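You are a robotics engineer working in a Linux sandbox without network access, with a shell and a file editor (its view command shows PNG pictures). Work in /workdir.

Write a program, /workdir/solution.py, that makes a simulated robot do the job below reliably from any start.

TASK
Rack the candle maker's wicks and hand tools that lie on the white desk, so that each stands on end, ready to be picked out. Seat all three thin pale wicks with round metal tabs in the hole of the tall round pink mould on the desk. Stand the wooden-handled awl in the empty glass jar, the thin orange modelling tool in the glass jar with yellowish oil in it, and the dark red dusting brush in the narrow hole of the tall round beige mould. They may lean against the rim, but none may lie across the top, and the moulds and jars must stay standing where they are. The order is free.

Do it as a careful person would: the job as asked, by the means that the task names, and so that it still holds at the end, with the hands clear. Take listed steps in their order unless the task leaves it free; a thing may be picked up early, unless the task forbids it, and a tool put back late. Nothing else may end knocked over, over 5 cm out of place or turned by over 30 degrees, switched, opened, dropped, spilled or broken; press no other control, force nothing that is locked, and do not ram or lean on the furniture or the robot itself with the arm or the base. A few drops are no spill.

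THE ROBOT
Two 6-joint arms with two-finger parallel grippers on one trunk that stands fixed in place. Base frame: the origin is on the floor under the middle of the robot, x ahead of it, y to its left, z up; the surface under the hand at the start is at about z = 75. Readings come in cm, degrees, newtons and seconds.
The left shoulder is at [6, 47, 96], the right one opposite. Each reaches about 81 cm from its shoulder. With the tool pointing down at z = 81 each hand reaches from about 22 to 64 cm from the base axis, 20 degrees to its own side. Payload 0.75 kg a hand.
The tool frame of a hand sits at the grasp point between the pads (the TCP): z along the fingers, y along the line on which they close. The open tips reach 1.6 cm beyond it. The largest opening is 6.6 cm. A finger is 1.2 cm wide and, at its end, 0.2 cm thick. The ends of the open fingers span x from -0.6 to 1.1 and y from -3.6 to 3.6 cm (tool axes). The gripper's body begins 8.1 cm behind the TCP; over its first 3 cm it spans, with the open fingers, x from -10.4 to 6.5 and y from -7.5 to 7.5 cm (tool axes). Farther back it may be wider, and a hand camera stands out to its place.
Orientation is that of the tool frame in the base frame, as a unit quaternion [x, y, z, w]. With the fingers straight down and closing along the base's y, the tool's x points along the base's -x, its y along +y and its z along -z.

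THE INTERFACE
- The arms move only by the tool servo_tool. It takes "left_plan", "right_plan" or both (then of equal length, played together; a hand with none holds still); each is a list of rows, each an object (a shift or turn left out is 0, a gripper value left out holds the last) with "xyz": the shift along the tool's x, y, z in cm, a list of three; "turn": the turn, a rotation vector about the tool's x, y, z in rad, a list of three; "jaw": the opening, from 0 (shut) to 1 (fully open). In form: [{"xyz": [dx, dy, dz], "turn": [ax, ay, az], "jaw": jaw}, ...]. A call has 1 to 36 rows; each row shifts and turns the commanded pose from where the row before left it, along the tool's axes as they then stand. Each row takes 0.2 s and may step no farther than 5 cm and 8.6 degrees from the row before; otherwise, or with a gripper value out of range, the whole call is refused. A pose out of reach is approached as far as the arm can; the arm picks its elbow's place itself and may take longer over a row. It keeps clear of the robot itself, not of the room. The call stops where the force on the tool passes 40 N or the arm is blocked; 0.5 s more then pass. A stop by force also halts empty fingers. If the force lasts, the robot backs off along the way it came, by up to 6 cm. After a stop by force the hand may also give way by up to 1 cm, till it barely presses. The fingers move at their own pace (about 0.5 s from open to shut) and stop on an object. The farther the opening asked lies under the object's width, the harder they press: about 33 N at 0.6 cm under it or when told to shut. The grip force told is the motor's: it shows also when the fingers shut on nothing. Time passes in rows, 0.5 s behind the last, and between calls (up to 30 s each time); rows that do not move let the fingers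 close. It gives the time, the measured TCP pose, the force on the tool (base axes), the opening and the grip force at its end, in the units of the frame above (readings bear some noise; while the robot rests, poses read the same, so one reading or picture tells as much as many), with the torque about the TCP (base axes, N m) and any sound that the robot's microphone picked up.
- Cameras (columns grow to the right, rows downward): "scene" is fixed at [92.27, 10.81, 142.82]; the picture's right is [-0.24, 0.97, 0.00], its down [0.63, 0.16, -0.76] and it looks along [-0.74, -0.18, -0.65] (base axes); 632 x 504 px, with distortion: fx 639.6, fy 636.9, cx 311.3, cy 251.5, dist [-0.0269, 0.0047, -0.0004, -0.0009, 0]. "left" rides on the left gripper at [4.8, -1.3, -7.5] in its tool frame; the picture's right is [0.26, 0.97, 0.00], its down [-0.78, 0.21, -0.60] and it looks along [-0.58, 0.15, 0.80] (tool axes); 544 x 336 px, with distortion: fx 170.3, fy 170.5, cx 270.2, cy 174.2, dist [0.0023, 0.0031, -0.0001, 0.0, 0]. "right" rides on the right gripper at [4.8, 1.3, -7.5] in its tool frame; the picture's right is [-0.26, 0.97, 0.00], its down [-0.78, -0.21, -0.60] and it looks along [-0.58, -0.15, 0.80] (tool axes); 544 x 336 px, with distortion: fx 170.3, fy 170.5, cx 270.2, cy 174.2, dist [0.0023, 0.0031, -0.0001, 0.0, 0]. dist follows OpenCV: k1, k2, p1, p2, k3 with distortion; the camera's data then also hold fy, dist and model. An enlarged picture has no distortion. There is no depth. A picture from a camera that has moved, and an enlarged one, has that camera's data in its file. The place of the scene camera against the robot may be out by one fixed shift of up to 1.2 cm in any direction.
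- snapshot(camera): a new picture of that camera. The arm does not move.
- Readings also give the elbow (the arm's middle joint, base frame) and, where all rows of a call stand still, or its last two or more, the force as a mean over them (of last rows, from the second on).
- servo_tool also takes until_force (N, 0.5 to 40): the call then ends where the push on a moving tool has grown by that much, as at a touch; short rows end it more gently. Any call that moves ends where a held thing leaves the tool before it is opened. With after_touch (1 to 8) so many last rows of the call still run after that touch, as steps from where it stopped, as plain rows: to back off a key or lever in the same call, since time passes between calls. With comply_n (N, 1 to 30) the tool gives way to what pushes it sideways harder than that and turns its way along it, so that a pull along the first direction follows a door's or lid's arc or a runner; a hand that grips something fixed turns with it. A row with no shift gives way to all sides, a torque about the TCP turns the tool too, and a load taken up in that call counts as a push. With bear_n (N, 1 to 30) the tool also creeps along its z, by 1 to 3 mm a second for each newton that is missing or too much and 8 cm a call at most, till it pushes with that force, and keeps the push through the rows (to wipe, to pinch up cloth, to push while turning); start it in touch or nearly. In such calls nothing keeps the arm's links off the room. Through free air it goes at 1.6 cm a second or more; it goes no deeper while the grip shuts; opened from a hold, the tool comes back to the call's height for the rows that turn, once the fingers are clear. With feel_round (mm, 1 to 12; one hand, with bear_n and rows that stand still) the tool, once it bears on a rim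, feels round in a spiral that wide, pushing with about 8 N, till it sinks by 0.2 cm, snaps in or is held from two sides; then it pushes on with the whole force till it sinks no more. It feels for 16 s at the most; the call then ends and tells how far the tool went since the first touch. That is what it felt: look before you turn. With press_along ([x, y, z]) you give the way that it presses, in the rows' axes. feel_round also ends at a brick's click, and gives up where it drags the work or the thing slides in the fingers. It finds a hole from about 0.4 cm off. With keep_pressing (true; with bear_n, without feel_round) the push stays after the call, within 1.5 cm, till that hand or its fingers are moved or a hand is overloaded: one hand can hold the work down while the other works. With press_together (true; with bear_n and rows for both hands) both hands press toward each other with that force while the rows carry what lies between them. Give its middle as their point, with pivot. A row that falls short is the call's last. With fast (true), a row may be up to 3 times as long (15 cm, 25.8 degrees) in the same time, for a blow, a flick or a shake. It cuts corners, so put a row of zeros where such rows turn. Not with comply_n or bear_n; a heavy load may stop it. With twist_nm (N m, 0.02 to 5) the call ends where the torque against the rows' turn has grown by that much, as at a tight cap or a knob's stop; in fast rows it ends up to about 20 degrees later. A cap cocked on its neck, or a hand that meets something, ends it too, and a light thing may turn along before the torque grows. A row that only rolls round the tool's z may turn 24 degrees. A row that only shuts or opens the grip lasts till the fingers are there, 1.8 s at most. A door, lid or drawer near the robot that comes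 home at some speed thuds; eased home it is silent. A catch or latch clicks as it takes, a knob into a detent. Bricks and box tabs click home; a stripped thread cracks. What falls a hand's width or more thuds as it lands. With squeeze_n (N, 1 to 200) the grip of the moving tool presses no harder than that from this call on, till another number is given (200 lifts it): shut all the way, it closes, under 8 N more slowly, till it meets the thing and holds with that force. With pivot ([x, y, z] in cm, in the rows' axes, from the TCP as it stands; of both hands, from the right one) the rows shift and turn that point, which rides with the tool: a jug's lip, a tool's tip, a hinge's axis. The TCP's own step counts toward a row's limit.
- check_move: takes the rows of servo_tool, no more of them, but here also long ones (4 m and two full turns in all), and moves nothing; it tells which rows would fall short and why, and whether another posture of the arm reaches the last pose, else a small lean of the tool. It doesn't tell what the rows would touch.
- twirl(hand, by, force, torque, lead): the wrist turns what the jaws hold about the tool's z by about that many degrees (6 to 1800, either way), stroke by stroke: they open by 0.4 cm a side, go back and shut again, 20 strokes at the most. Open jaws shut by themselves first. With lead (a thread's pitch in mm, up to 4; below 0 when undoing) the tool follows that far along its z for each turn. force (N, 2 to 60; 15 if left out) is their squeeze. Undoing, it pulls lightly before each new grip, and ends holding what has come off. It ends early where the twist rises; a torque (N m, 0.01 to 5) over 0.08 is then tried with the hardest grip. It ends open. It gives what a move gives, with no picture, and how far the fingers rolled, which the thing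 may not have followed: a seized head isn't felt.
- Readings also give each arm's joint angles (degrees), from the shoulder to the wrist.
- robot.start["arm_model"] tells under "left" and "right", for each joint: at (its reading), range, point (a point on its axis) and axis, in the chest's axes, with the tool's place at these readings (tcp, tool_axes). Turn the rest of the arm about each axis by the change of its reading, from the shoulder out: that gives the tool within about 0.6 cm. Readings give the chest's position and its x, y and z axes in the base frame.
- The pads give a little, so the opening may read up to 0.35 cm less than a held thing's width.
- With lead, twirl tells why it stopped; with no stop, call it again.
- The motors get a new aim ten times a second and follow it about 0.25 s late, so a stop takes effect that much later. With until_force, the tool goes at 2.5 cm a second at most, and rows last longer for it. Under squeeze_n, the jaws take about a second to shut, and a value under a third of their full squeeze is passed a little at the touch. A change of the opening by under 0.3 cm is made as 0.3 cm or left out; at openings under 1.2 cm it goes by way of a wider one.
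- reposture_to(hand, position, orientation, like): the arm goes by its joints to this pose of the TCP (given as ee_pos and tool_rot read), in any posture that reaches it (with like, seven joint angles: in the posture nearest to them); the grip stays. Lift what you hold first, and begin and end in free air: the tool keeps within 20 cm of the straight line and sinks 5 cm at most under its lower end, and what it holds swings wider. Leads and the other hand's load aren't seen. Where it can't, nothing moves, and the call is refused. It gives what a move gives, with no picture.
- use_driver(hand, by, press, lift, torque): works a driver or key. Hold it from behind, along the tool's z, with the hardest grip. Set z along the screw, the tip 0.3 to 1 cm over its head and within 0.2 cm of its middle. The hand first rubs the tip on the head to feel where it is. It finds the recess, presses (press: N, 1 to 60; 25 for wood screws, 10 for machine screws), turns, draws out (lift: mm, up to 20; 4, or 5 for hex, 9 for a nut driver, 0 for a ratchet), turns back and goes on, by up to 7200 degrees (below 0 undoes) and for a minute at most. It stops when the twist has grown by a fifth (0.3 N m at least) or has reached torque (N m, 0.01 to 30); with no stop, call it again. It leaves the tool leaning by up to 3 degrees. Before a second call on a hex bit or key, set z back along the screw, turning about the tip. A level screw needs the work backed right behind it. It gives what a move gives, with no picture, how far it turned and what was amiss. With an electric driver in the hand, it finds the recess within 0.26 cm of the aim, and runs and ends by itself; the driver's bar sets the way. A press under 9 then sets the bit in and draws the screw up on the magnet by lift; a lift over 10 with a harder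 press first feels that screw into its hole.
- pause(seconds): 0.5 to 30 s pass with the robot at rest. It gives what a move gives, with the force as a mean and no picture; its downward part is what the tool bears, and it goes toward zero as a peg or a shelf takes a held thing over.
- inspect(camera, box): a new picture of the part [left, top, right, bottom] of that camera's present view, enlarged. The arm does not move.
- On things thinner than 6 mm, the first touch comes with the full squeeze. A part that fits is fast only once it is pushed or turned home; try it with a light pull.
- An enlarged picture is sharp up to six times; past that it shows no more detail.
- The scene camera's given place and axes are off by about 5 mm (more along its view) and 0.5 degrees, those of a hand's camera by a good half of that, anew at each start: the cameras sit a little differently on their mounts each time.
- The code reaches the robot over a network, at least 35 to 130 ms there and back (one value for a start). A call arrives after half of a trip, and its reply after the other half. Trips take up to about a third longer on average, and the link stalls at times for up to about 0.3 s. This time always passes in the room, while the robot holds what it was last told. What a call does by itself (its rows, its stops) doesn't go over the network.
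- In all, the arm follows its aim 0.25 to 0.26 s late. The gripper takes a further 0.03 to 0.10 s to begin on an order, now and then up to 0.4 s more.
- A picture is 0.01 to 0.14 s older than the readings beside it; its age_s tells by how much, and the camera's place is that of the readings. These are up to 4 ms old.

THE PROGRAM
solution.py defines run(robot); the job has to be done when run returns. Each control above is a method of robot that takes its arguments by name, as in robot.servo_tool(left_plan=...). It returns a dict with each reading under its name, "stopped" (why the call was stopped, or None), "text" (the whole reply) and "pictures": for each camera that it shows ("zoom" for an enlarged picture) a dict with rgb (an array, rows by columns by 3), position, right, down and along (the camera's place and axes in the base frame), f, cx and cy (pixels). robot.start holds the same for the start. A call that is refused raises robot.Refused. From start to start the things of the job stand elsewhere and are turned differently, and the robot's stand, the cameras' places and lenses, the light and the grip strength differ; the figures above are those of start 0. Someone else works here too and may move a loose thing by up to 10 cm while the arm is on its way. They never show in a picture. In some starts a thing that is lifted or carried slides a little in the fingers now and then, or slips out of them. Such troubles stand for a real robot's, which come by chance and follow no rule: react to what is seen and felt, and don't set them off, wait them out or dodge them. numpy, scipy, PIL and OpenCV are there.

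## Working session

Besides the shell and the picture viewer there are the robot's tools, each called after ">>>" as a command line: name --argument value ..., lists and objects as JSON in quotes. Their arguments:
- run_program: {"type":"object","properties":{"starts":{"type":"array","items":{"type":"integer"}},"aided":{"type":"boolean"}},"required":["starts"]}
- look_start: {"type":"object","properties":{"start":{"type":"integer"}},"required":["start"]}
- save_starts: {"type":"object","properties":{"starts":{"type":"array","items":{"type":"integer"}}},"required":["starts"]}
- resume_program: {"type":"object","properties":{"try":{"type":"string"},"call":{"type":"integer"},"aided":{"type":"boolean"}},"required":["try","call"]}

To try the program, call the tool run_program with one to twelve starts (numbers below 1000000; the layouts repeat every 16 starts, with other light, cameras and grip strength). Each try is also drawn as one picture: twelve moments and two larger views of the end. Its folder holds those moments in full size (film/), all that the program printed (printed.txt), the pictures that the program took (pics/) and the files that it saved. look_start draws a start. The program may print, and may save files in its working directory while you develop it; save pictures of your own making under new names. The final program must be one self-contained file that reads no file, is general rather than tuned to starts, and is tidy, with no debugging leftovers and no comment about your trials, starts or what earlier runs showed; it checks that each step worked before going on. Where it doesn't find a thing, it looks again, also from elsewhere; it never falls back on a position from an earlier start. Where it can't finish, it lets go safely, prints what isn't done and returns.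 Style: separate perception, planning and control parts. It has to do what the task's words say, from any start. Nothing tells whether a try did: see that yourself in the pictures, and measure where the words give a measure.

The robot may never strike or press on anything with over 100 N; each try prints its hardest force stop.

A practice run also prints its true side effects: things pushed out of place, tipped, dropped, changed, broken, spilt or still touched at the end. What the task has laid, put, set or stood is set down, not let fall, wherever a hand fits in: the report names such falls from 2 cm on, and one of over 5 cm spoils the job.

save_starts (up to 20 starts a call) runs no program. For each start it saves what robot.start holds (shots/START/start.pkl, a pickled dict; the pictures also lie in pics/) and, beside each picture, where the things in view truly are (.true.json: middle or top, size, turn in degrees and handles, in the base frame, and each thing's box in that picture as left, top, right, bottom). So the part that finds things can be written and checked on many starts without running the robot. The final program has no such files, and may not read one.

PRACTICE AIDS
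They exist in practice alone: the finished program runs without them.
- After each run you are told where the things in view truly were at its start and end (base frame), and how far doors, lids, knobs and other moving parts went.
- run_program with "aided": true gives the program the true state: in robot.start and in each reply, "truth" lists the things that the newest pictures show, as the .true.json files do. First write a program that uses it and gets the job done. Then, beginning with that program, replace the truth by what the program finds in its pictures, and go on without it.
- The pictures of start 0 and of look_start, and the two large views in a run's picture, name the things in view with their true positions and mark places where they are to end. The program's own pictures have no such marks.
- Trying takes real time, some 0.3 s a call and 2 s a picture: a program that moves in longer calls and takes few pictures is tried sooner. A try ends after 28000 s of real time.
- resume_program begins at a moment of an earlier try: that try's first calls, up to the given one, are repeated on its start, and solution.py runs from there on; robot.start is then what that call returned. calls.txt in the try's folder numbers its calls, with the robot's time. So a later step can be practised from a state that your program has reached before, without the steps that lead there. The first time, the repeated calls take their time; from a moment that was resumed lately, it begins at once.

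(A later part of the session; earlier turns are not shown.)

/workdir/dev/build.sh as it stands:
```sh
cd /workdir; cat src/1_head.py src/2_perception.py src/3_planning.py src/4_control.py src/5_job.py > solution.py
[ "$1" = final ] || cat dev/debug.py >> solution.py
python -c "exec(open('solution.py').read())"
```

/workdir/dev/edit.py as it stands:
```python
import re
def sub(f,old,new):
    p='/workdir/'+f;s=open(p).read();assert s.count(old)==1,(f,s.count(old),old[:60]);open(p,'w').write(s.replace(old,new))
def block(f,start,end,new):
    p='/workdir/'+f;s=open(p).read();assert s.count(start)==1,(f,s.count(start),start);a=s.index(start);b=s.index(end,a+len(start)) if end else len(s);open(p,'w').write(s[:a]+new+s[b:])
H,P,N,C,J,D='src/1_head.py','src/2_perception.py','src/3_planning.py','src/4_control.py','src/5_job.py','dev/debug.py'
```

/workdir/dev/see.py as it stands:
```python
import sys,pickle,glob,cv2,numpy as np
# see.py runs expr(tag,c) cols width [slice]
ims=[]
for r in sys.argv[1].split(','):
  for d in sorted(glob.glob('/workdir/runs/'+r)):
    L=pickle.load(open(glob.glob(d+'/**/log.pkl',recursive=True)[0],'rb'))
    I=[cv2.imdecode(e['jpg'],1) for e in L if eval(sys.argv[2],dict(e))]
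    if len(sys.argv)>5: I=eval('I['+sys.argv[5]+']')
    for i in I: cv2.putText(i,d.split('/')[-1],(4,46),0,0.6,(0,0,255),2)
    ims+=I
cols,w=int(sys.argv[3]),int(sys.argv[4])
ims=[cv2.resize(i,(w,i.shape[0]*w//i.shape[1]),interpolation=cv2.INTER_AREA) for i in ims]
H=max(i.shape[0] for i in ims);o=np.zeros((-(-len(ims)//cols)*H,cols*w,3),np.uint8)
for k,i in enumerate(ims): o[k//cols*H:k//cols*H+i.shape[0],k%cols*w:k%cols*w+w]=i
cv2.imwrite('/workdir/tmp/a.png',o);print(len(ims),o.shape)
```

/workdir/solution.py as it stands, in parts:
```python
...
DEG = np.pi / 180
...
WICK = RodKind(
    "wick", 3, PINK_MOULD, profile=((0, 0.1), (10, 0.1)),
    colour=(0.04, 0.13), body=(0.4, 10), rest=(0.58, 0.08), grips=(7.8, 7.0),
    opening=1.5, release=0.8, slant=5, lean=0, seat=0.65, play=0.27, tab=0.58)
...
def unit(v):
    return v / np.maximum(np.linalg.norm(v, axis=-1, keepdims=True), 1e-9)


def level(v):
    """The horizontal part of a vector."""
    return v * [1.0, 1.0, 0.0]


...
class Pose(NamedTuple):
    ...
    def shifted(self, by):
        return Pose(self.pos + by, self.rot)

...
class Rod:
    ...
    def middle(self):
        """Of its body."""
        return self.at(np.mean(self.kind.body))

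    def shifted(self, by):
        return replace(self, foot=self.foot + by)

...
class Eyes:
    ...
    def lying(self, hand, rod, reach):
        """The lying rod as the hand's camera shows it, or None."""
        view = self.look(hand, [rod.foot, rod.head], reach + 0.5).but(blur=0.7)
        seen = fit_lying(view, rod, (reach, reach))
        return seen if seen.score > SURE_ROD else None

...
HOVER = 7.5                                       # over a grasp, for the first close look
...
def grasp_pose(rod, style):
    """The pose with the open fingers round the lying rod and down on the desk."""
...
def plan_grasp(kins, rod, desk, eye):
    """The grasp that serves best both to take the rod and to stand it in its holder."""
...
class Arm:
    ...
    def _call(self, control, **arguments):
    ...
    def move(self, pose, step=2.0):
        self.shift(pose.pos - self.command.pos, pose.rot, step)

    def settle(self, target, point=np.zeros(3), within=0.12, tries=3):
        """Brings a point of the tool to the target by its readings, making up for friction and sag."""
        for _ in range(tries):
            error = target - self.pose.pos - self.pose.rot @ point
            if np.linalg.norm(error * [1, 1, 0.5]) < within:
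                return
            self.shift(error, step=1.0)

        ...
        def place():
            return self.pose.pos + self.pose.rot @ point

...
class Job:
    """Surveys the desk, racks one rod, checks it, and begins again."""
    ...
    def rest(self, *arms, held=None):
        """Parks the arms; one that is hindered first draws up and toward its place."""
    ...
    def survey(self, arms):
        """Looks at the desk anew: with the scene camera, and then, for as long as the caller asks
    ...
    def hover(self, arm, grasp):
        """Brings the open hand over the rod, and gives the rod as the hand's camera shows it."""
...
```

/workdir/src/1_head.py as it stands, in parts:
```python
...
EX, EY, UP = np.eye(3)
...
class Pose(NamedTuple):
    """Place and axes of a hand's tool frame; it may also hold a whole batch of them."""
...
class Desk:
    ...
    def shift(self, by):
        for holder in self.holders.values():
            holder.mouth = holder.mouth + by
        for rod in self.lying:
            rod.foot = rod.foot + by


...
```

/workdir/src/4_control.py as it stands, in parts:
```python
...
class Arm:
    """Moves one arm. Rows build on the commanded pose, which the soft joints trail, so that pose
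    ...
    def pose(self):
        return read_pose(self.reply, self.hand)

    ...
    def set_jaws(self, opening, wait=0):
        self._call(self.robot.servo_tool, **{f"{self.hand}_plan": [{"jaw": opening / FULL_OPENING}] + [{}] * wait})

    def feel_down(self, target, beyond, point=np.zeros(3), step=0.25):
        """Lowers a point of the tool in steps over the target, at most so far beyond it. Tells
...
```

```bash
cd /workdir && grep -E "RACK|feel T|jaws 1|Trying|CHECK" runs/024_start32/out.txt | cut -c1-230; grep -B9 "Trying again: the jaws" runs/024_start30/out.txt | cut -c1-150; grep -h -A6 "RACK wick" runs/024_*/out.txt | grep -E "feel|jaws 1" | awk '{print $NF}' | paste - - | tr '\n' ';'; echo;  grep -h -A6 "RACK wick" runs/020_*/out.txt | grep -E "feel|jaws 1" | sed 's/ *\]//' | awk '{print $NF}' | paste - - | tr '\n' ';'
```

```text
   4 c17 RACK wick [26.62 28.47 75.32] 1.2 left [7.8 1.  0.  0. ] [-46.  -1. 138.   0.  43. 133.]
  21 c34   feel True [-0.08  0.12  0.12]
  22 c35   jaws 1.52 -> 0.08
  67 c99 RACK wick [27.37 20.5  75.32] 4.3 left [7.8 1.  0.  0. ] [-55.   9. 124.   0.  47. 124.]
  86 c119   feel True [-0.08  0.12  0.19]
  88 c120   jaws 1.48 -> 0.08
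 129 c177 RACK wick [38.02 12.4  75.32] 4.2 left [ 7.8  1.  10.   0. ] [-42.  41.  71.  -7.  76. -39.]
 145 c198   feel True [ 0.06 -0.01  0.34]
 147 c199   jaws 1.52 -> 0.0
Trying again: the jaws missed the wick
 152 c216 RACK modelling tool [ 34.34 -12.5   75.45] 1.1 right [10.2  1.  18.   0. ] [ 57.  40.  74. -10.  82. -31.]
 168 c232   feel True [ 0.01 -0.17  0.33]
 213 c301 RACK awl [25.6   7.43 75.76] 1.6 left [10.6 -1.  25.   5. ] [-54.  19. 113. -35.  37.  67.]
 229 c320   feel True [0.02 0.08 0.36]
 267 c364   jaws 1.36 -> 3.16
 278 c388 RACK brush [ 24.11 -19.83  75.53] 3.7 right [  8.6   1.   18.  -10. ] [ 39.   5. 133.  30.  44. 103.]
 292 c404   feel True [-0.11 -0.09  0.1 ]
 296 c407 CHECK right hand would fall short: row 12 (row 12: the arm can't take that pose from this posture; short by 0.7 cm and 7.0 degrees; another posture of the arm reaches the last pose)
Trying again: the right arm can't go that way
 338 c488 RACK wick [40.03 18.14 75.32] 26.4 left [ 7.  1. 10. 16.] [-48.  36.  80.  17.  73.  -3.]
 357 c510   feel True [-0.04  0.07  0.  ]
 358 c511   jaws 1.44 -> 0.0
Trying again: the jaws missed the wick
 363 c528 RACK wick [39.77 17.09 75.32] 29.1 left [ 7.  1. 10. 16.] [-49.  38.  78.  17.  74.  -4.]
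 379 c546   feel True [-0.01  0.16 -0.01]
 381 c547   jaws 1.44 -> 0.0
Trying again: the jaws missed the wick
 386 c564 RACK wick [39.71 17.2  75.32] 32.5 left [ 7.  1. 10. 16.] [-49.  37.  79.  17.  74.  -3.]
 403 c582   feel True [-0.05  0.14  0.01]
 404 c583   jaws 1.48 -> 0.0
Trying again: the jaws missed the wick
 463 c729 RACK wick [39.45 15.37 75.32] 18.1 left [7. 1. 5. 5.] [-46.  36.  79.   6.  70.   3.]
 480 c752   feel True [ 0.08 -0.09  0.32]
 481 c753   jaws 1.44 -> 0.0
Trying again: the jaws missed the wick
 540 c899 RACK wick [39.78 17.16 75.32] 19.2 left [7. 1. 5. 5.] [-44.  34.  82.   6.  68.   4.]
 554 c917   feel True [-0.12 -0.06  0.09]
 555 c918   jaws 1.48 -> 0.08
 121 c161   jaws 0.12 -> 0.8
 128 c169   standing 2/2 views 2 0.84 [-0.4 -0.5  1.1] t2 0.65 [ 0.7 -0.2  1.1] t5
 128 c170       true [-0.3 -0.3  1. ] t0 f77.0 [0.8 0.1 1. ] t0 f77.0
 134 c185 survey scene p 0.95 [53.4 23.7] b 0.92 [ 54.9 -15.7] j 0.93 [57.2  9. ] e 0.92 [49.3 -4.5] | a 1.08 [31.  7.] b 1.07 [ 31. -24.] m 1.05 [36.
 134 c185 RACK wick [42.45 12.1  75.32] 3.4 left [7.8 1.  5.  0. ] [-40.  45.  62.  -3.  76. -38.]
 141 c190   close 0.77 [0.15 0.13] 0.7
 146 c196   close 0.62 [-0.16  0.03] -0.2
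 152 c204   feel True [-0.07  0.07  0.23]
 153 c205   jaws 1.52 -> 0.0
Trying again: the jaws missed the wick
0.05]	0.09;-0.02]	0.09;]	0.09;0.17]	0.06;]	0.1;0.18]	0.0;0.13]	0.1;0.14]	0.07;0.06]	0.07;0.22]	0.1;]	0.07;0.02]	0.07;0.13]	0.07;-0.07]	0.09;0.06]	0.07;0.02]	0.07;0.07]	0.09;0.13]	0.06;0.03]	0.06;0.36]	0.07;0.25]	0.09;0.31]	0.09;]	0.08;0.17]	0.12;0.23]	0.0;0.36]	0.12;0.06]	0.07;0.25]	0.07;0.17]	0.07;0.12]	0.08;0.19]	0.08;0.34]	0.0;]	0.0;-0.01]	0.0;0.01]	0.0;0.32]	0.0;0.09]	0.08;
0.05	0.11;0.05	0.07;0.03	0.11;0.04	0.06;0.09	0.09;0.13	0.06;0.14	0.08;0.17	0.08;0.15	0.08;0.08	0.08;0.11	0.08;0.08	0.08;0.1	0.06;-0.05	0.08;0.07	0.08;0.01	0.08;0.13	0.06;0.19	0.09;0.04	0.0;-0.02	0.0;0.	0.0;0.02	0.0;0.14	0.09;0.07	0.08;0.12	0.08;0.04	0.08;-0.03	0.07;0.15	0.07;0.04	0.09;0.18	0.06;0.08	0.06;0.12	0.06;
```

```bash
cd /workdir && cat src/1_head.py src/2_perception.py src/3_planning.py src/4_control.py > solution.py && cat >> solution.py <<'EOF'
def run(robot):
    np.set_printoptions(precision=2,suppress=True)
    arm=Arm.__new__(Arm);arm.robot=robot;arm.hand='left';arm.reply=robot.pause(seconds=0.5);arm.command=arm.pose
    p=arm.pose.pos-2*UP
    r=robot.reposture_to(hand='left',position=(p+4*UP).tolist(),orientation=arm.reply['left_tool_rot'],like=arm.reply['left_joint angles'])
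    arm.command=Pose(p+4*UP,arm.pose.rot);arm.reply=r
    g=arm.follow
    def c(*a,**k):
        try: g(*a,**k)
        finally: print(arm.pose.pos-p,'%.2f'%(arm.command.pos-arm.pose.pos)[2],arm.push)
    arm.shift(p+2*UP-arm.pose.pos)
    arm.follow=c
    arm.shift(p+0.9*UP-arm.pose.pos,step=0.6)
    print(arm.feel_down(p,1.8))
    robot.inspect(camera='left',box=[200,120,380,260])
    arm.set_jaws(0,wait=1);print(arm.gap,arm.pose.pos-p,arm.push)
EOF
```

```text
(no output)
```

>>> resume_program --try "024_start30" --call 196

```text
start 30: the program ran to its end; ended at 157 s after 14 calls; force stops 0; side effects: wick is still touched; picture: runs/025_start30/film.png
truly, at the start (base frame, cm): tabbed wick middle [32.0, 20.0, 75.3], turned -90.0 degrees; tall pink tulip mould middle [52.8, 23.4, 78.0], turned 14.0 degrees; tabbed wick middle [42.0, 12.0, 75.4], turned -90.0 degrees; tabbed wick middle [32.0, 28.0, 75.3], turned -90.0 degrees; wooden awl middle [31.6, 9.7, 75.7], turned 72.0 degrees; empty candle jar middle [49.0, -4.4, 78.4], turned 74.0 degrees; orange modelling tool middle [36.3, -5.4, 75.5], turned -147.0 degrees; empty candle jar middle [56.7, 8.9, 78.4], turned -75.0 degrees; dusting brush middle [32.8, -22.5, 75.6], turned 38.0 degrees; tall rosebud mould middle [54.4, -15.4, 78.0], turned 87.0 degrees; warming plate middle [73.8, 26.3, 80.4], turned -88.0 degrees
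truly, at the end (base frame, cm): tabbed wick middle [52.5, 23.1, 82.0], turned 39.0 degrees; tall pink tulip mould middle [52.8, 23.4, 78.0], turned 14.0 degrees; tabbed wick middle [42.0, 12.0, 75.3], turned 79.0 degrees; tabbed wick middle [53.6, 23.5, 82.0], turned 163.0 degrees; wooden awl middle [31.6, 9.7, 75.7], turned 72.0 degrees; empty candle jar middle [49.0, -4.4, 78.4], turned 74.0 degrees; orange modelling tool middle [36.3, -5.4, 75.5], turned -147.0 degrees; empty candle jar middle [56.7, 8.9, 78.4], turned -75.0 degrees; dusting brush middle [32.8, -22.5, 75.6], turned 38.0 degrees; tall rosebud mould middle [54.4, -15.4, 78.0], turned 87.0 degrees; fan button middle [75.4, 4.1, 77.9], slid to -0.0 (shut 0.0, open 0.2); warming plate middle [73.8, 26.3, 80.4], turned -88.0 degrees; blue hand fan middle [77.5, 4.7, 76.8], turned -74.0 degrees; fan rotor middle [82.3, 6.1, 76.8], turned to 0.0 degrees (shut 0.0, open 360.0); warming plate cord middle [64.9, -24.0, 75.7]
truly, parts that move: fan button slides from 0 (shut) to 2 (open) mm: -0 at the start, -0 to -0 on the way, -0 at the end; fan rotor turns from 0 (shut) to 360 (open) degrees: 0 at the start, 0 to 0 on the way, 0 at the end
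[ 0.35 -0.31  1.51] 0.17 5.9
[ 0.05 -0.03  0.93] 0.50 3.8
[ 0.06 -0.02  0.81] 0.37 5.4
[ 0.08 -0.02  0.73] 0.20 4.8
[ 0.08 -0.03  0.47] 0.21 5.2
[ 0.08 -0.03  0.31] 0.12 9.3
[ 0.09 -0.05  0.3 ] -0.12 13.2
[ 0.09 -0.06  0.3 ] -0.37 14.6
[ 0.09 -0.05  0.3 ] 0.00 11.3
True
0.0 [0.23 0.16 0.54] 8.8
```

```bash
cd /workdir && python dev/see.py 024_start30,024_start18,024_start32 "tag=='close' and 185<c<200" 3 544 && python -c "
import cv2,glob,numpy as np
F=sorted(glob.glob('runs/025_start30/pics/*zoom*.png'));a=cv2.imread('tmp/a.png');i=cv2.imread(F[-1]);a[-333:,-544:]=i;cv2.imwrite('tmp/a.png',a)"
```

```text
5 (666, 1632, 3)
```

View /workdir/tmp/a.png

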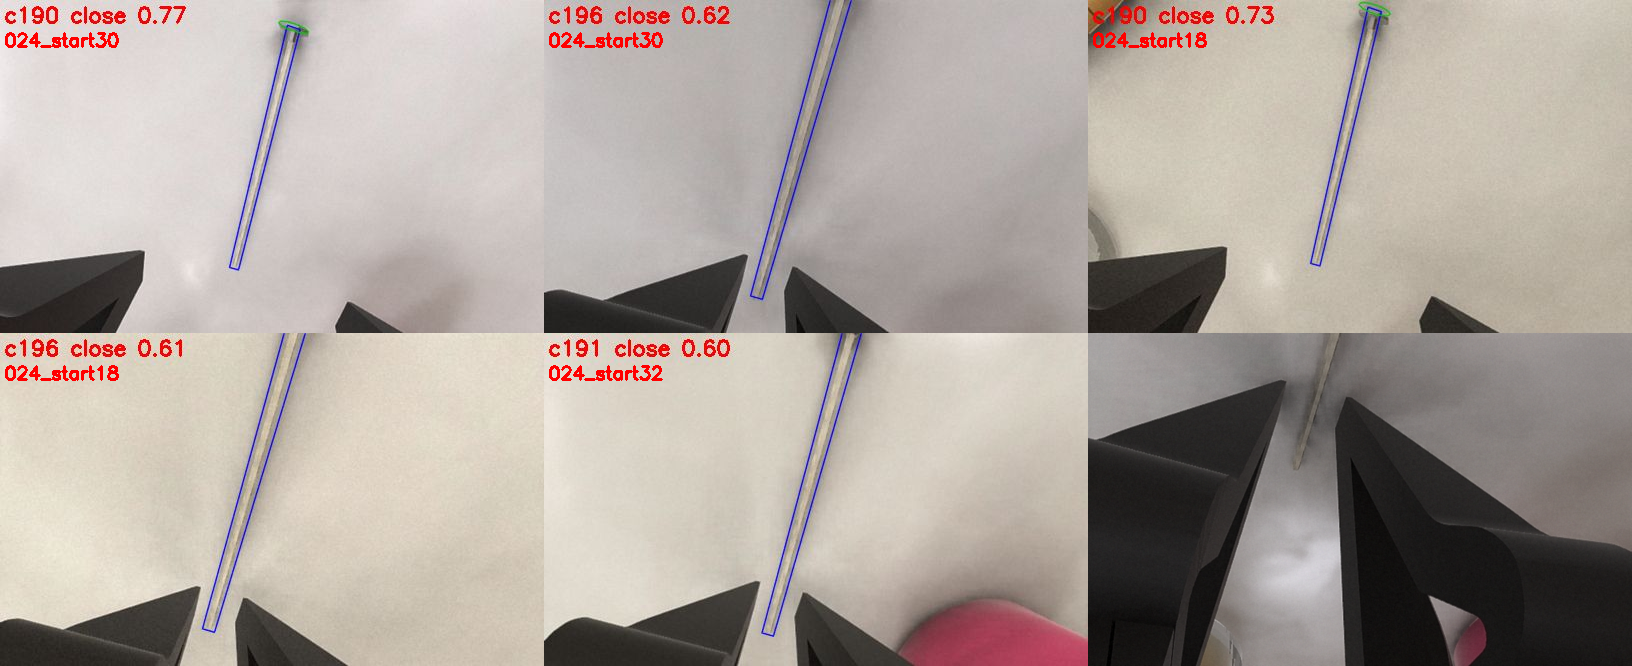

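```bash
cd /workdir && cat > dev/picktest.py <<'EOF'
def run(robot):
    np.set_printoptions(precision=2,suppress=True)
    job=Job(robot);job.rest(*job.arms.values());next(job.survey([]))
    rod=min([r for r in job.desk.lying if r.kind is WICK],key=lambda r:r.middle[1])
    g=plan_grasp([a.kin for a in job.arms.values()],rod,job.desk,job.eyes.scene.place);arm=job.arms[g.hand];H=arm.hand
    rod=job.hover(arm,g);print(g.style,(g.joints/DEG).round());res={};f=open('out.txt','w')
    for i in range(NT):
        mode=MODES[i%len(MODES)];style=g.style.copy()
        if '7' in mode: style[0]=6.8
        if 'r' in mode: style[3]=7
        if 'l' in mode: style[3]=-7
        try:
            arm.move(grasp_pose(rod,style).shifted(HOVER*UP));arm.set_jaws(6.6);rod=job.eyes.lying(H,rod,2.0) or rod
            pose=grasp_pose(rod,style);arm.set_jaws(1.5);arm.move(pose.shifted(2.2*UP));arm.settle(pose.pos+2*UP,within=0.25,tries=1)
            near=job.eyes.lying(H,rod,1.2);along=unit(level(rod.axis));off=(near.middle-rod.middle)@np.cross(UP,along);rod=near.shifted(along*(along@(rod.middle-near.middle)))
            pose=grasp_pose(rod,style)
            if 'n' in mode: arm.set_jaws(0.9)
            arm.shift(pose.pos+0.9*UP-arm.pose.pos,step=0.6);arm.feel_down(pose.pos,1.8);z=arm.pose.pos[2]
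            if 'u' in mode:
                for _ in range(8):
                    if arm.push<3 or arm.pose.pos[2]>z+0.02: break
                    arm.shift(0.15*UP)
            p,push=arm.pose.pos,arm.push
            if 's' in mode: arm.reply=robot.servo_tool(**{H+'_plan':[{'jaw':0},{}]},squeeze_n=6);arm.reply=robot.servo_tool(**{H+'_plan':[{'jaw':0},{}]},squeeze_n=200)
            elif 'g' in mode: arm._call(robot.servo_tool,**{H+'_plan':[{'jaw':j/6.6} for j in (1.15,0.8,0.45,0)]+[{}]})
            elif 'p' in mode: arm.shift(-0.4*UP);arm.set_jaws(0,wait=1)
            else: arm.set_jaws(0,wait=1)
            print(mode,'off %.2f'%off,'z %.2f'%(z-pose.pos[2]),p-pose.pos,push,'->',arm.pose.pos-p,arm.push,arm.gap,file=f,flush=True);res.setdefault(mode,[]).append(int(arm.holding))
        except Exception as e: print(mode,repr(e)[:90],file=f)
        arm.set_jaws(1.5,wait=1);arm.shift(4*UP)
    print(res)
EOF
sh dev/build.sh final; (echo "MODES=['a','u','s','g','7','p'];NT=36"; cat dev/picktest.py) >> solution.py
```

```text
(no output)
```

>>> run_program --starts '[30,18]' --aided true

```text
start 30: the program ran to its end; ended at 587 s after 709 calls; force stops 1, the hardest at 40 N; side effects: none; picture: runs/026_start30/film.png
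truly, at the start (base frame, cm): tabbed wick middle [32.0, 20.0, 75.3], turned -90.0 degrees; tall pink tulip mould middle [52.8, 23.4, 78.0], turned 14.0 degrees; tabbed wick middle [42.0, 12.0, 75.4], turned -90.0 degrees; tabbed wick middle [32.0, 28.0, 75.3], turned -90.0 degrees; wooden awl middle [31.6, 9.7, 75.7], turned 72.0 degrees; empty candle jar middle [49.0, -4.4, 78.4], turned 74.0 degrees; orange modelling tool middle [36.3, -5.4, 75.5], turned -147.0 degrees; empty candle jar middle [56.7, 8.9, 78.4], turned -75.0 degrees; dusting brush middle [32.8, -22.5, 75.6], turned 38.0 degrees; tall rosebud mould middle [54.4, -15.4, 78.0], turned 87.0 degrees; warming plate middle [73.8, 26.3, 80.4], turned -88.0 degrees
truly, at the end (base frame, cm): tabbed wick middle [32.0, 20.0, 75.3], turned -90.0 degrees; tall pink tulip mould middle [52.8, 23.4, 78.0], turned 14.0 degrees; tabbed wick middle [38.3, 14.1, 75.4], turned 119.0 degrees; tabbed wick middle [32.0, 28.0, 75.3], turned -90.0 degrees; wooden awl middle [31.6, 9.7, 75.7], turned 72.0 degrees; empty candle jar middle [49.0, -4.4, 78.4], turned 74.0 degrees; orange modelling tool middle [36.3, -5.4, 75.5], turned -147.0 degrees; empty candle jar middle [56.7, 8.9, 78.4], turned -75.0 degrees; dusting brush middle [32.8, -22.5, 75.6], turned 38.0 degrees; tall rosebud mould middle [54.4, -15.4, 78.0], turned 87.0 degrees; warming plate middle [73.8, 26.3, 80.4], turned -88.0 degrees; fan button middle [75.4, 4.1, 77.9], slid to -0.0 (shut 0.0, open 0.2); blue hand fan middle [77.5, 4.7, 76.8], turned -74.0 degrees; fan rotor middle [82.3, 6.1, 76.8], turned to 0.0 degrees (shut 0.0, open 360.0)
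truly, parts that move: fan button slides from 0 (shut) to 2 (open) mm: -0 at the start, -0 to -0 on the way, -0 at the end; fan rotor turns from 0 (shut) to 360 (open) degrees: 0 at the start, 0 to 0 on the way, 0 at the end
[7.8 1.  5.  0. ] [-40.  45.  63.  -3.  76. -38.]
{'a': [0, 0, 0, 1, 0, 1], 'u': [1, 0, 1, 1, 1, 1], 's': [1, 1, 1, 1, 1, 1], 'g': [1, 0, 1, 1, 1, 1], 'p': [0, 1, 1, 1, 1, 1], '7': [0, 1, 1, 1, 1]}

start 18: the program ran to its end; ended at 559 s after 700 calls; force stops 0; side effects: none; picture: runs/026_start18/film.png
truly, at the start (base frame, cm): tabbed wick middle [27.0, 20.0, 75.3], turned -90.0 degrees; tall pink tulip mould middle [52.3, 21.1, 78.0], turned 78.0 degrees; tabbed wick middle [37.0, 12.0, 75.4], turned -90.0 degrees; tabbed wick middle [27.0, 28.0, 75.3], turned -90.0 degrees; wooden awl middle [32.1, 3.8, 75.7], turned 134.0 degrees; empty candle jar middle [44.0, -1.0, 78.4], turned -90.0 degrees; orange modelling tool middle [44.2, -7.6, 75.5], turned -6.0 degrees; empty candle jar middle [54.2, 8.1, 78.4], turned -179.0 degrees; dusting brush middle [36.0, -34.2, 75.6], turned -111.0 degrees; tall rosebud mould middle [44.9, -20.0, 78.0], turned 107.0 degrees; warming plate middle [68.8, 26.3, 80.4], turned -88.0 degrees; warming plate cord middle [59.9, -24.0, 75.7]; fan button middle [70.4, 4.1, 77.9], slid to -0.0 (shut 0.0, open 0.2); blue hand fan middle [72.5, 4.7, 76.8], turned -74.0 degrees
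truly, at the end (base frame, cm): tabbed wick middle [27.0, 20.0, 75.3], turned -90.0 degrees; tall pink tulip mould middle [52.3, 21.1, 78.0], turned 78.0 degrees; tabbed wick middle [38.1, 7.8, 75.4], turned 131.0 degrees; tabbed wick middle [27.0, 28.0, 75.3], turned -90.0 degrees; wooden awl middle [32.1, 3.8, 75.7], turned 134.0 degrees; empty candle jar middle [44.0, -1.0, 78.4], turned -90.0 degrees; orange modelling tool middle [44.2, -7.6, 75.5], turned -6.0 degrees; empty candle jar middle [54.2, 8.1, 78.4], turned -179.0 degrees; dusting brush middle [36.0, -34.2, 75.6], turned -111.0 degrees; tall rosebud mould middle [44.9, -20.0, 78.0], turned 107.0 degrees; warming plate middle [68.8, 26.3, 80.4], turned -88.0 degrees; fan button middle [70.4, 4.1, 77.9], slid to -0.0 (shut 0.0, open 0.2); blue hand fan middle [72.5, 4.7, 76.8], turned -74.0 degrees; fan rotor middle [77.3, 6.1, 76.8], turned to 0.0 degrees (shut 0.0, open 360.0); warming plate cord middle [59.9, -24.0, 75.7]
truly, parts that move: fan button slides from 0 (shut) to 2 (open) mm: -0 at the start, -0 to -0 on the way, -0 at the end; fan rotor turns from 0 (shut) to 360 (open) degrees: 0 at the start, 0 to 0 on the way, 0 at the end
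[7.8 1.  5.  0. ] [-45.  41.  69.  -4.  73. -43.]
{'a': [0, 1, 1, 1, 1, 1], 'u': [0, 0, 1, 1, 1, 1], 's': [0, 1, 1, 1, 1, 1], 'g': [0, 0, 1, 1, 1, 0], '7': [1, 1, 1, 1, 1], 'p': [1, 1, 1, 1, 1]}
```

```bash
cd /workdir && sort -s -k1,1 runs/026_start30/out.txt | cut -c1-110; sort -s -k1,1 runs/026_start18/out.txt | awk 'NR%3==0 || $NF<0.03' | cut -c1-110
```

```text
7 Setback('stopped in row 1 (left hand): the force on the tool passed its limit at 40 N (the
7 off -0.04 z 0.31 [-0.16  0.04  0.31] 1.7 -> [ 0.05 -0.07  0.11] 3.0 0.0
7 off -0.07 z 0.07 [-0.1   0.19  0.07] -0.7 -> [-0.02  0.08  0.03] -0.3 0.12
7 off -0.08 z 0.10 [-0.27  0.19  0.1 ] 0.6 -> [-0.04 -0.03  0.02] -0.1 0.08
7 off -0.09 z 0.10 [-0.17  0.09  0.1 ] -3.7 -> [-0.24  0.04  0.01] 0.3 0.12
7 off -0.11 z 0.10 [-0.26  0.2   0.1 ] 0.6 -> [-0.06 -0.05  0.01] -0.4 0.08
a off -0.04 z 0.39 [ 0.05 -0.02  0.39] 3.5 -> [0.04 0.   0.01] 3.0 0.0
a off 0.05 z 0.39 [-0.09  0.02  0.39] 3.1 -> [0.08 0.01 0.04] 1.4 0.0
a off -0.07 z 0.24 [-0.13  0.1   0.24] 1.7 -> [ 0.06 -0.09  0.18] 2.7 0.0
a off -0.07 z 0.06 [-0.14  0.22  0.06] 3.1 -> [0.02 0.   0.  ] 1.3 0.08
a off -0.11 z 0.14 [-0.24  0.24  0.14] 0.4 -> [ 0.07 -0.07  0.18] 1.8 0.0
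a off -0.08 z 0.10 [-0.33  0.25  0.1 ] -0.5 -> [-0.02 -0.02  0.04] 0.0 0.08
g off -0.04 z 0.08 [-0.16  0.05  0.08] 1.3 -> [-0.06  0.03  0.01] 1.8 0.08
g off -0.05 z 0.29 [-0.17  0.18  0.29] 0.8 -> [ 0.06 -0.08  0.22] 1.6 0.0
g off -0.07 z 0.18 [-0.23  0.17  0.18] 1.3 -> [ 0.   -0.02  0.02] 1.5 0.12
g off -0.08 z 0.09 [-0.09  0.19  0.09] 0.5 -> [-0.23 -0.02  0.02] 2.4 0.12
g off -0.11 z 0.06 [-0.13  0.18  0.06] -0.2 -> [-0.03 -0.03  0.02] 0.2 0.12
g off -0.09 z 0.08 [-0.11  0.18  0.08] -0.6 -> [-0.17 -0.22 -0.01] 0.3 0.08
p off -0.03 z 0.30 [-0.12  0.08  0.3 ] 1.3 -> [ 0.12 -0.1  -0.01] 4.1 0.0
p off 0.01 z 0.06 [ 0.05 -0.04  0.06] -0.2 -> [0.02 0.05 0.04] 1.7 0.08
p off -0.08 z 0.08 [-0.1   0.18  0.08] -0.9 -> [-0.05 -0.01  0.  ] 2.0 0.08
p off -0.08 z 0.06 [-0.16  0.2   0.06] 0.4 -> [-0.01  0.03 -0.01] 5.0 0.08
p off -0.12 z 0.07 [-0.08  0.19  0.07] 1.4 -> [ 0.09 -0.15 -0.01] 2.9 0.12
p off -0.08 z 0.08 [-0.13  0.21  0.08] 0.4 -> [-0.18 -0.2   0.01] 3.4 0.08
s off 0.00 z 0.06 [-0.02  0.01  0.06] 3.6 -> [-0.02  0.07  0.  ] 0.2 0.12
s off -0.04 z 0.08 [-0.15  0.19  0.08] 0.4 -> [-0.05  0.01 -0.01] 0.8 0.16
s off -0.07 z 0.08 [-0.15  0.23  0.08] -1.2 -> [-0.02  0.02  0.  ] -0.3 0.08
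s off -0.07 z 0.08 [-0.26  0.2   0.08] -0.8 -> [-0.04 -0.06  0.03] 0.0 0.08
s off -0.11 z 0.07 [-0.12  0.04  0.07] 0.7 -> [-0.21 -0.06  0.01] 0.1 0.12
s off -0.13 z 0.13 [-0.35  0.14  0.13] 0.7 -> [ 0.04 -0.07  0.04] 1.8 0.08
u off 0.00 z 0.15 [-0.23  0.13  0.15] 1.7 -> [-0.01  0.04  0.04] 1.9 0.12
u off -0.04 z 0.42 [-0.01  0.07  0.42] 2.8 -> [ 0.02 -0.08  0.01] 1.5 0.0
u off -0.05 z 0.08 [-0.15  0.13  0.08] 0.2 -> [-0.03  0.02 -0.01] 0.2 0.08
u off -0.08 z 0.15 [-0.29  0.18  0.15] 1.3 -> [ 0.   -0.02  0.03] 0.3 0.08
u off -0.07 z 0.08 [-0.16  0.16  0.08] -1.8 -> [-0.25  0.07  0.01] 0.1 0.12
u off -0.12 z 0.09 [-0.18  0.16  0.09] -1.2 -> [-0.19 -0.06  0.  ] 0.5 0.08
7 off -0.04 z 0.07 [-0.12  0.15  0.07] -0.8 -> [-0.05  0.07 -0.01] 0.4 0.1
7 AttributeError("'NoneType' object has no attribute 'middle'")
a off 0.00 z 0.27 [-0.11  0.01  0.27] 3.6 -> [ 0.03 -0.1   0.05] 3.1 0.0
a off -0.05 z 0.08 [0.02 0.13 0.08] -0.6 -> [-0.04 -0.03  0.16] 1.6 0.1
a off -0.05 z 0.04 [0.02 0.04 0.04] -0.7 -> [-0.08  0.04  0.  ] -0.4 0.06
g off -0.03 z 0.23 [-0.15  0.09  0.23] 2.6 -> [ 0.   -0.12  0.09] 3.7 0.0
g off -0.01 z 0.36 [-0.06  0.06  0.36] 1.5 -> [ 0.03 -0.12  0.13] 2.6 0.0
g off -0.05 z 0.06 [-0.07  0.16  0.06] -0.3 -> [-0.2   0.11  0.04] 0.3 0.1
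g off -0.04 z 0.04 [ 0.01 -0.01  0.04] -1.8 -> [-0.18  0.08  0.01] 0.4 0.0
p off -0.04 z 0.04 [0.01 0.01 0.04] 0.3 -> [-0.03  0.01  0.01] 4.1 0.1
p AttributeError("'NoneType' object has no attribute 'middle'")
s off -0.01 z 0.21 [-0.17  0.17  0.21] 1.6 -> [ 0.11 -0.06  0.14] 2.8 0.0
s off -0.04 z 0.06 [ 0.06 -0.04  0.06] -1.1 -> [-0.03  0.03  0.  ] 0.4 0.16
s off -0.04 z 0.07 [-0.13  0.13  0.07] -2.7 -> [-0.23 -0.05 -0.01] -0.1 0.16
u off -0.03 z 0.31 [0.04 0.   0.4 ] 2.3 -> [ 0.03 -0.09  0.13] 2.2 0.0
u off -0.03 z 0.12 [-0.21  0.24  0.12] 2.1 -> [ 0.13 -0.06  0.27] 2.5 0.0
u off -0.01 z 0.07 [-0.11  0.12  0.07] 0.9 -> [-0.06  0.04  0.01] 0.5 0.1
u off 0.00 z 0.05 [-0.09  0.14  0.05] -1.1 -> [-0.12  0.06  0.  ] -0.7 0.06
```

```bash
cd /workdir && cat > dev/feeltest.py <<'EOF'
def run(robot):
    np.set_printoptions(precision=2,suppress=True)
    job=Job(robot);job.rest(*job.arms.values());next(job.survey([]));f=open('out.txt','w')
    for rod in sorted([r for r in job.desk.lying if r.kind is WICK],key=lambda r:r.middle[1])[::2]:
      g=plan_grasp([a.kin for a in job.arms.values()],rod,job.desk,job.eyes.scene.place);arm=job.arms[g.hand];H=arm.hand
      rod=job.hover(arm,g);print(g.style,(g.joints/DEG).round(),file=f)
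      for i in range(5):
        pose=grasp_pose(rod,g.style);arm.move(pose.shifted(HOVER*UP))
        arm.set_jaws(2.0);arm.move(pose.shifted(2.2*UP));arm.settle(pose.pos+2*UP,within=0.25,tries=1)
        T=[];old=arm.follow
        def c(*a):
            old(*a);e=arm.pose.pos-pose.pos;T.append('%.2f/%.2f/%.0f'%(e[2],(arm.command.pos-pose.pos)[2],arm.push))
        arm.follow=c
        try: arm.shift(pose.pos+(0.9+0.05*i)*UP-arm.pose.pos,step=0.6);arm.feel_down(pose.pos,1.8)
        except Setback: T.append('STOP')
        arm.follow=old;print(*T,file=f,flush=True);arm.shift(4*UP)
      arm.shift(4*UP)
EOF
sh dev/build.sh final; cat dev/feeltest.py >> solution.py
```

```text
(no output)
```

>>> run_program --starts '[30]' --aided true

```text
start 30: the program ran to its end; ended at 127 s after 150 calls; force stops 0; side effects: none; picture: runs/027_start30/film.png
truly, at the start (base frame, cm): tabbed wick middle [32.0, 20.0, 75.3], turned -90.0 degrees; tall pink tulip mould middle [52.8, 23.4, 78.0], turned 14.0 degrees; tabbed wick middle [42.0, 12.0, 75.4], turned -90.0 degrees; tabbed wick middle [32.0, 28.0, 75.3], turned -90.0 degrees; wooden awl middle [31.6, 9.7, 75.7], turned 72.0 degrees; empty candle jar middle [49.0, -4.4, 78.4], turned 74.0 degrees; orange modelling tool middle [36.3, -5.4, 75.5], turned -147.0 degrees; empty candle jar middle [56.7, 8.9, 78.4], turned -75.0 degrees; dusting brush middle [32.8, -22.5, 75.6], turned 38.0 degrees; tall rosebud mould middle [54.4, -15.4, 78.0], turned 87.0 degrees; warming plate middle [73.8, 26.3, 80.4], turned -88.0 degrees
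truly, at the end (base frame, cm): tabbed wick middle [32.0, 20.0, 75.3], turned -90.0 degrees; tall pink tulip mould middle [52.8, 23.4, 78.0], turned 14.0 degrees; tabbed wick middle [42.0, 12.0, 75.4], turned -90.0 degrees; tabbed wick middle [32.0, 28.0, 75.3], turned -90.0 degrees; wooden awl middle [31.6, 9.7, 75.7], turned 72.0 degrees; empty candle jar middle [49.0, -4.4, 78.4], turned 74.0 degrees; orange modelling tool middle [36.3, -5.4, 75.5], turned -147.0 degrees; empty candle jar middle [56.7, 8.9, 78.4], turned -75.0 degrees; dusting brush middle [32.8, -22.5, 75.6], turned 38.0 degrees; tall rosebud mould middle [54.4, -15.4, 78.0], turned 87.0 degrees; small weighing cup middle [21.5, 67.5, 77.3], turned -90.0 degrees
truly, parts that move: fan button slides from 0 (shut) to 2 (open) mm: -0 at the start, -0 to -0 on the way, -0 at the end; fan rotor turns from 0 (shut) to 360 (open) degrees: 0 at the start, 0 to 0 on the way, 0 at the end
```

```bash
cd /workdir && cat runs/027_start30/out.txt
```

```text
[7.8 1.  5.  0. ] [-40.  45.  63.  -3.  76. -38.]
0.95/0.00/6 0.69/-0.25/6 0.46/-0.50/6 0.12/-0.75/4 0.09/-1.00/10 0.09/-1.25/13 0.29/0.09/2
1.07/0.17/5 0.55/-0.08/5 0.11/-0.33/5 0.08/-0.58/9 0.07/-0.83/12 0.10/0.07/2
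1.01/0.16/5 0.62/-0.09/5 0.30/-0.34/5 0.09/-0.59/6 0.08/-0.84/11 0.08/-1.09/15 0.08/0.08/3
1.12/0.12/5 0.62/-0.13/4 0.33/-0.38/5 0.08/-0.63/8 0.07/-0.88/11 0.07/-1.13/16 0.07/0.07/3
1.13/0.24/5 0.92/-0.01/5 0.60/-0.26/5 0.10/-0.51/6 0.10/-0.76/9 0.09/-1.01/12 0.10/0.09/0
[7.8 1.  0.  0. ] [-38.   5. 130.   0.  45. 140.]
0.83/0.27/7 0.68/0.02/7 0.43/-0.23/8 0.10/-0.48/7 0.04/-0.73/18 0.10/0.04/-2
0.94/0.37/7 0.68/0.12/7 0.42/-0.13/7 0.08/-0.38/7 0.03/-0.63/13 0.09/0.03/0
0.94/0.40/7 0.76/0.15/7 0.46/-0.10/8 0.19/-0.35/7 0.03/-0.60/14 0.05/0.03/0
1.05/0.55/7 0.80/0.30/6 0.51/0.05/7 0.25/-0.20/7 0.06/-0.45/7 0.04/-0.70/20 0.11/0.04/-0
1.05/0.47/8 0.77/0.22/6 0.51/-0.03/7 0.30/-0.28/8 0.03/-0.53/10 0.03/-0.78/18 0.11/0.03/0
```

```bash
cd /workdir && cat > tmp/e.py <<'EOF'
exec(open('/workdir/dev/edit.py').read())
block(C,"        stalls = 0\n","        return False\n",'''        def lead():
            return self.command.pos - self.pose.pos

        stalls, free_lead = 0, lead()
        while place()[2] > target[2] - beyond + step / 2:
            before, push = place(), self.push
            self.shift(0.5 * level(target - before) - step * UP)
            headway = (before[2] - place()[2]) / step
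            stalls = stalls + 1 if headway < 0.25 else 0
            pressing = self.push > (10 if stalls > 1 else max(push + 6, 12) if headway < 0.7 else 22)
            if pressing or lead()[2] < min(free_lead[2], 0) - 1.6:
                self.shift(free_lead - lead() + 0.15 * UP)
                return True
            if headway > 0.8:
                free_lead = lead()
''')
EOF
python tmp/e.py; sh dev/build.sh final; (echo "MODES=['a','r','l'];NT=15"; sed "s/    rod=min(\[r for r in job.desk.lying if r.kind is WICK\],key=lambda r:r.middle\[1\])/    W=sorted([r for r in job.desk.lying if r.kind is WICK],key=lambda r:r.middle[1]);test(robot,job,W[0]);test(robot,job,W[1])\ndef test(robot,job,rod):/; s/open('out.txt','w')/open('out.txt','a')/; s/    print(res)/    print(res);arm.shift(5*UP)/" dev/picktest.py) >> solution.py; tail -32 solution.py | head -8
```

```text
def run(robot):
    np.set_printoptions(precision=2,suppress=True)
    job=Job(robot);job.rest(*job.arms.values());next(job.survey([]))
    W=sorted([r for r in job.desk.lying if r.kind is WICK],key=lambda r:r.middle[1]);test(robot,job,W[0]);test(robot,job,W[1])
def test(robot,job,rod):
    g=plan_grasp([a.kin for a in job.arms.values()],rod,job.desk,job.eyes.scene.place);arm=job.arms[g.hand];H=arm.hand
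    rod=job.hover(arm,g);print(g.style,(g.joints/DEG).round());res={};f=open('out.txt','a')
    for i in range(NT):
```

>>> run_program --starts '[30,18]' --aided true

```text
start 30: the program ran to its end; ended at 506 s after 594 calls; force stops 0; side effects: none; picture: runs/028_start30/film.png
truly, at the start (base frame, cm): tabbed wick middle [32.0, 20.0, 75.3], turned -90.0 degrees; tall pink tulip mould middle [52.8, 23.4, 78.0], turned 14.0 degrees; tabbed wick middle [42.0, 12.0, 75.4], turned -90.0 degrees; tabbed wick middle [32.0, 28.0, 75.3], turned -90.0 degrees; wooden awl middle [31.6, 9.7, 75.7], turned 72.0 degrees; empty candle jar middle [49.0, -4.4, 78.4], turned 74.0 degrees; orange modelling tool middle [36.3, -5.4, 75.5], turned -147.0 degrees; empty candle jar middle [56.7, 8.9, 78.4], turned -75.0 degrees; dusting brush middle [32.8, -22.5, 75.6], turned 38.0 degrees; tall rosebud mould middle [54.4, -15.4, 78.0], turned 87.0 degrees; warming plate middle [73.8, 26.3, 80.4], turned -88.0 degrees
truly, at the end (base frame, cm): tabbed wick middle [32.1, 23.7, 75.3], turned 80.0 degrees; tall pink tulip mould middle [52.8, 23.4, 78.0], turned 14.0 degrees; tabbed wick middle [42.1, 13.2, 75.4], turned -84.0 degrees; tabbed wick middle [32.0, 28.0, 75.3], turned -90.0 degrees; wooden awl middle [31.6, 9.7, 75.7], turned 72.0 degrees; empty candle jar middle [49.0, -4.4, 78.4], turned 74.0 degrees; orange modelling tool middle [36.3, -5.4, 75.5], turned -147.0 degrees; empty candle jar middle [56.7, 8.9, 78.4], turned -75.0 degrees; dusting brush middle [32.8, -22.5, 75.6], turned 38.0 degrees; tall rosebud mould middle [54.4, -15.4, 78.0], turned 87.0 degrees; small weighing cup middle [21.5, 67.5, 77.3], turned -90.0 degrees
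truly, parts that move: fan button slides from 0 (shut) to 2 (open) mm: -0 at the start, -0 to -0 on the way, -0 at the end; fan rotor turns from 0 (shut) to 360 (open) degrees: 0 at the start, 0 to 0 on the way, 0 at the end
[7.8 1.  5.  0. ] [-40.  45.  63.  -3.  76. -38.]
{'a': [1, 1, 1, 1, 1], 'r': [1, 0, 1, 1, 1], 'l': [1, 1, 1, 1, 1]}
[7.8 1.  0.  0. ] [-49.  14. 117.   0.  49. 130.]
{'a': [1, 1, 1, 1, 1], 'r': [1, 1, 1, 1, 1], 'l': [1, 1, 1, 1, 1]}

start 18: the program ran to its end; ended at 490 s after 591 calls; force stops 0; side effects: none; picture: runs/028_start18/film.png
truly, at the start (base frame, cm): tabbed wick middle [27.0, 20.0, 75.3], turned -90.0 degrees; tall pink tulip mould middle [52.3, 21.1, 78.0], turned 78.0 degrees; tabbed wick middle [37.0, 12.0, 75.4], turned -90.0 degrees; tabbed wick middle [27.0, 28.0, 75.3], turned -90.0 degrees; wooden awl middle [32.1, 3.8, 75.7], turned 134.0 degrees; empty candle jar middle [44.0, -1.0, 78.4], turned -90.0 degrees; orange modelling tool middle [44.2, -7.6, 75.5], turned -6.0 degrees; empty candle jar middle [54.2, 8.1, 78.4], turned -179.0 degrees; dusting brush middle [36.0, -34.2, 75.6], turned -111.0 degrees; tall rosebud mould middle [44.9, -20.0, 78.0], turned 107.0 degrees; warming plate middle [68.8, 26.3, 80.4], turned -88.0 degrees; warming plate cord middle [59.9, -24.0, 75.7]; fan button middle [70.4, 4.1, 77.9], slid to -0.0 (shut 0.0, open 0.2); blue hand fan middle [72.5, 4.7, 76.8], turned -74.0 degrees
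truly, at the end (base frame, cm): tabbed wick middle [27.1, 23.8, 75.3], turned 95.0 degrees; tall pink tulip mould middle [52.3, 21.1, 78.0], turned 78.0 degrees; tabbed wick middle [37.0, 11.4, 75.4], turned 105.0 degrees; tabbed wick middle [27.0, 28.0, 75.3], turned -90.0 degrees; wooden awl middle [32.1, 3.8, 75.7], turned 134.0 degrees; empty candle jar middle [44.0, -1.0, 78.4], turned -90.0 degrees; orange modelling tool middle [44.2, -7.6, 75.5], turned -6.0 degrees; empty candle jar middle [54.2, 8.1, 78.4], turned -179.0 degrees; dusting brush middle [36.0, -34.2, 75.6], turned -111.0 degrees; tall rosebud mould middle [44.9, -20.0, 78.0], turned 107.0 degrees; small weighing cup middle [16.5, 67.5, 77.3], turned -90.0 degrees
truly, parts that move: fan button slides from 0 (shut) to 2 (open) mm: -0 at the start, -0 to -0 on the way, -0 at the end; fan rotor turns from 0 (shut) to 360 (open) degrees: 0 at the start, 0 to 0 on the way, 0 at the end
[7.8 1.  5.  0. ] [-45.  41.  69.  -4.  73. -43.]
{'a': [1, 1, 1, 1, 1], 'r': [1, 1, 1, 1, 1], 'l': [1, 1, 1, 1, 1]}
[7.8 1.  0.  0. ] [-56.  10. 123.   0.  47. 122.]
{'a': [1, 1, 1, 1, 1], 'r': [1, 1, 1, 1, 1], 'l': [1, 1, 1, 1, 1]}
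```

```bash
cd /workdir && cat runs/028_start*/out.txt | awk 'NR%6==0 || $NF<0.03 || /Set/' | cut -c1-110
```

```text
l off -0.01 z 0.04 [-0.15  0.12  0.04] 8.2 -> [ 0.04 -0.07 -0.01] 4.1 0.06
l off 0.00 z 0.03 [0.01 0.08 0.03] 6.6 -> [-0.02  0.02 -0.04] 4.9 0.06
l off 0.03 z 0.06 [-0.08  0.19  0.06] 10.4 -> [ 0.02 -0.03  0.  ] 5.6 0.1
l off 0.05 z 0.02 [0.08 0.1  0.02] 9.3 -> [-0.01 -0.01  0.  ] 2.8 0.06
l off 0.09 z -0.00 [-0.1   0.13 -0.  ] 7.9 -> [ 0.   -0.03  0.01] 3.8 0.06
r off -0.03 z 0.05 [-0.13 -0.03  0.05] 8.3 -> [-0.03 -0.11  0.15] 6.8 0.0
l off 0.01 z 0.06 [-0.14  0.08  0.06] 8.8 -> [ 0.13 -0.01 -0.02] 4.7 0.08
l off 0.01 z 0.04 [-0.11  0.1   0.04] 10.3 -> [ 0.08  0.04 -0.02] 5.4 0.08
l off -0.00 z 0.01 [0.05 0.03 0.01] 9.1 -> [-0.03 -0.01 -0.01] 5.4 0.12
l off -0.01 z 0.03 [-0.02  0.07  0.03] 7.8 -> [0.08 0.02 0.  ] 4.4 0.08
l off 0.03 z 0.01 [-0.    0.01  0.01] 9.0 -> [-0.03 -0.02 -0.03] 5.3 0.08
```

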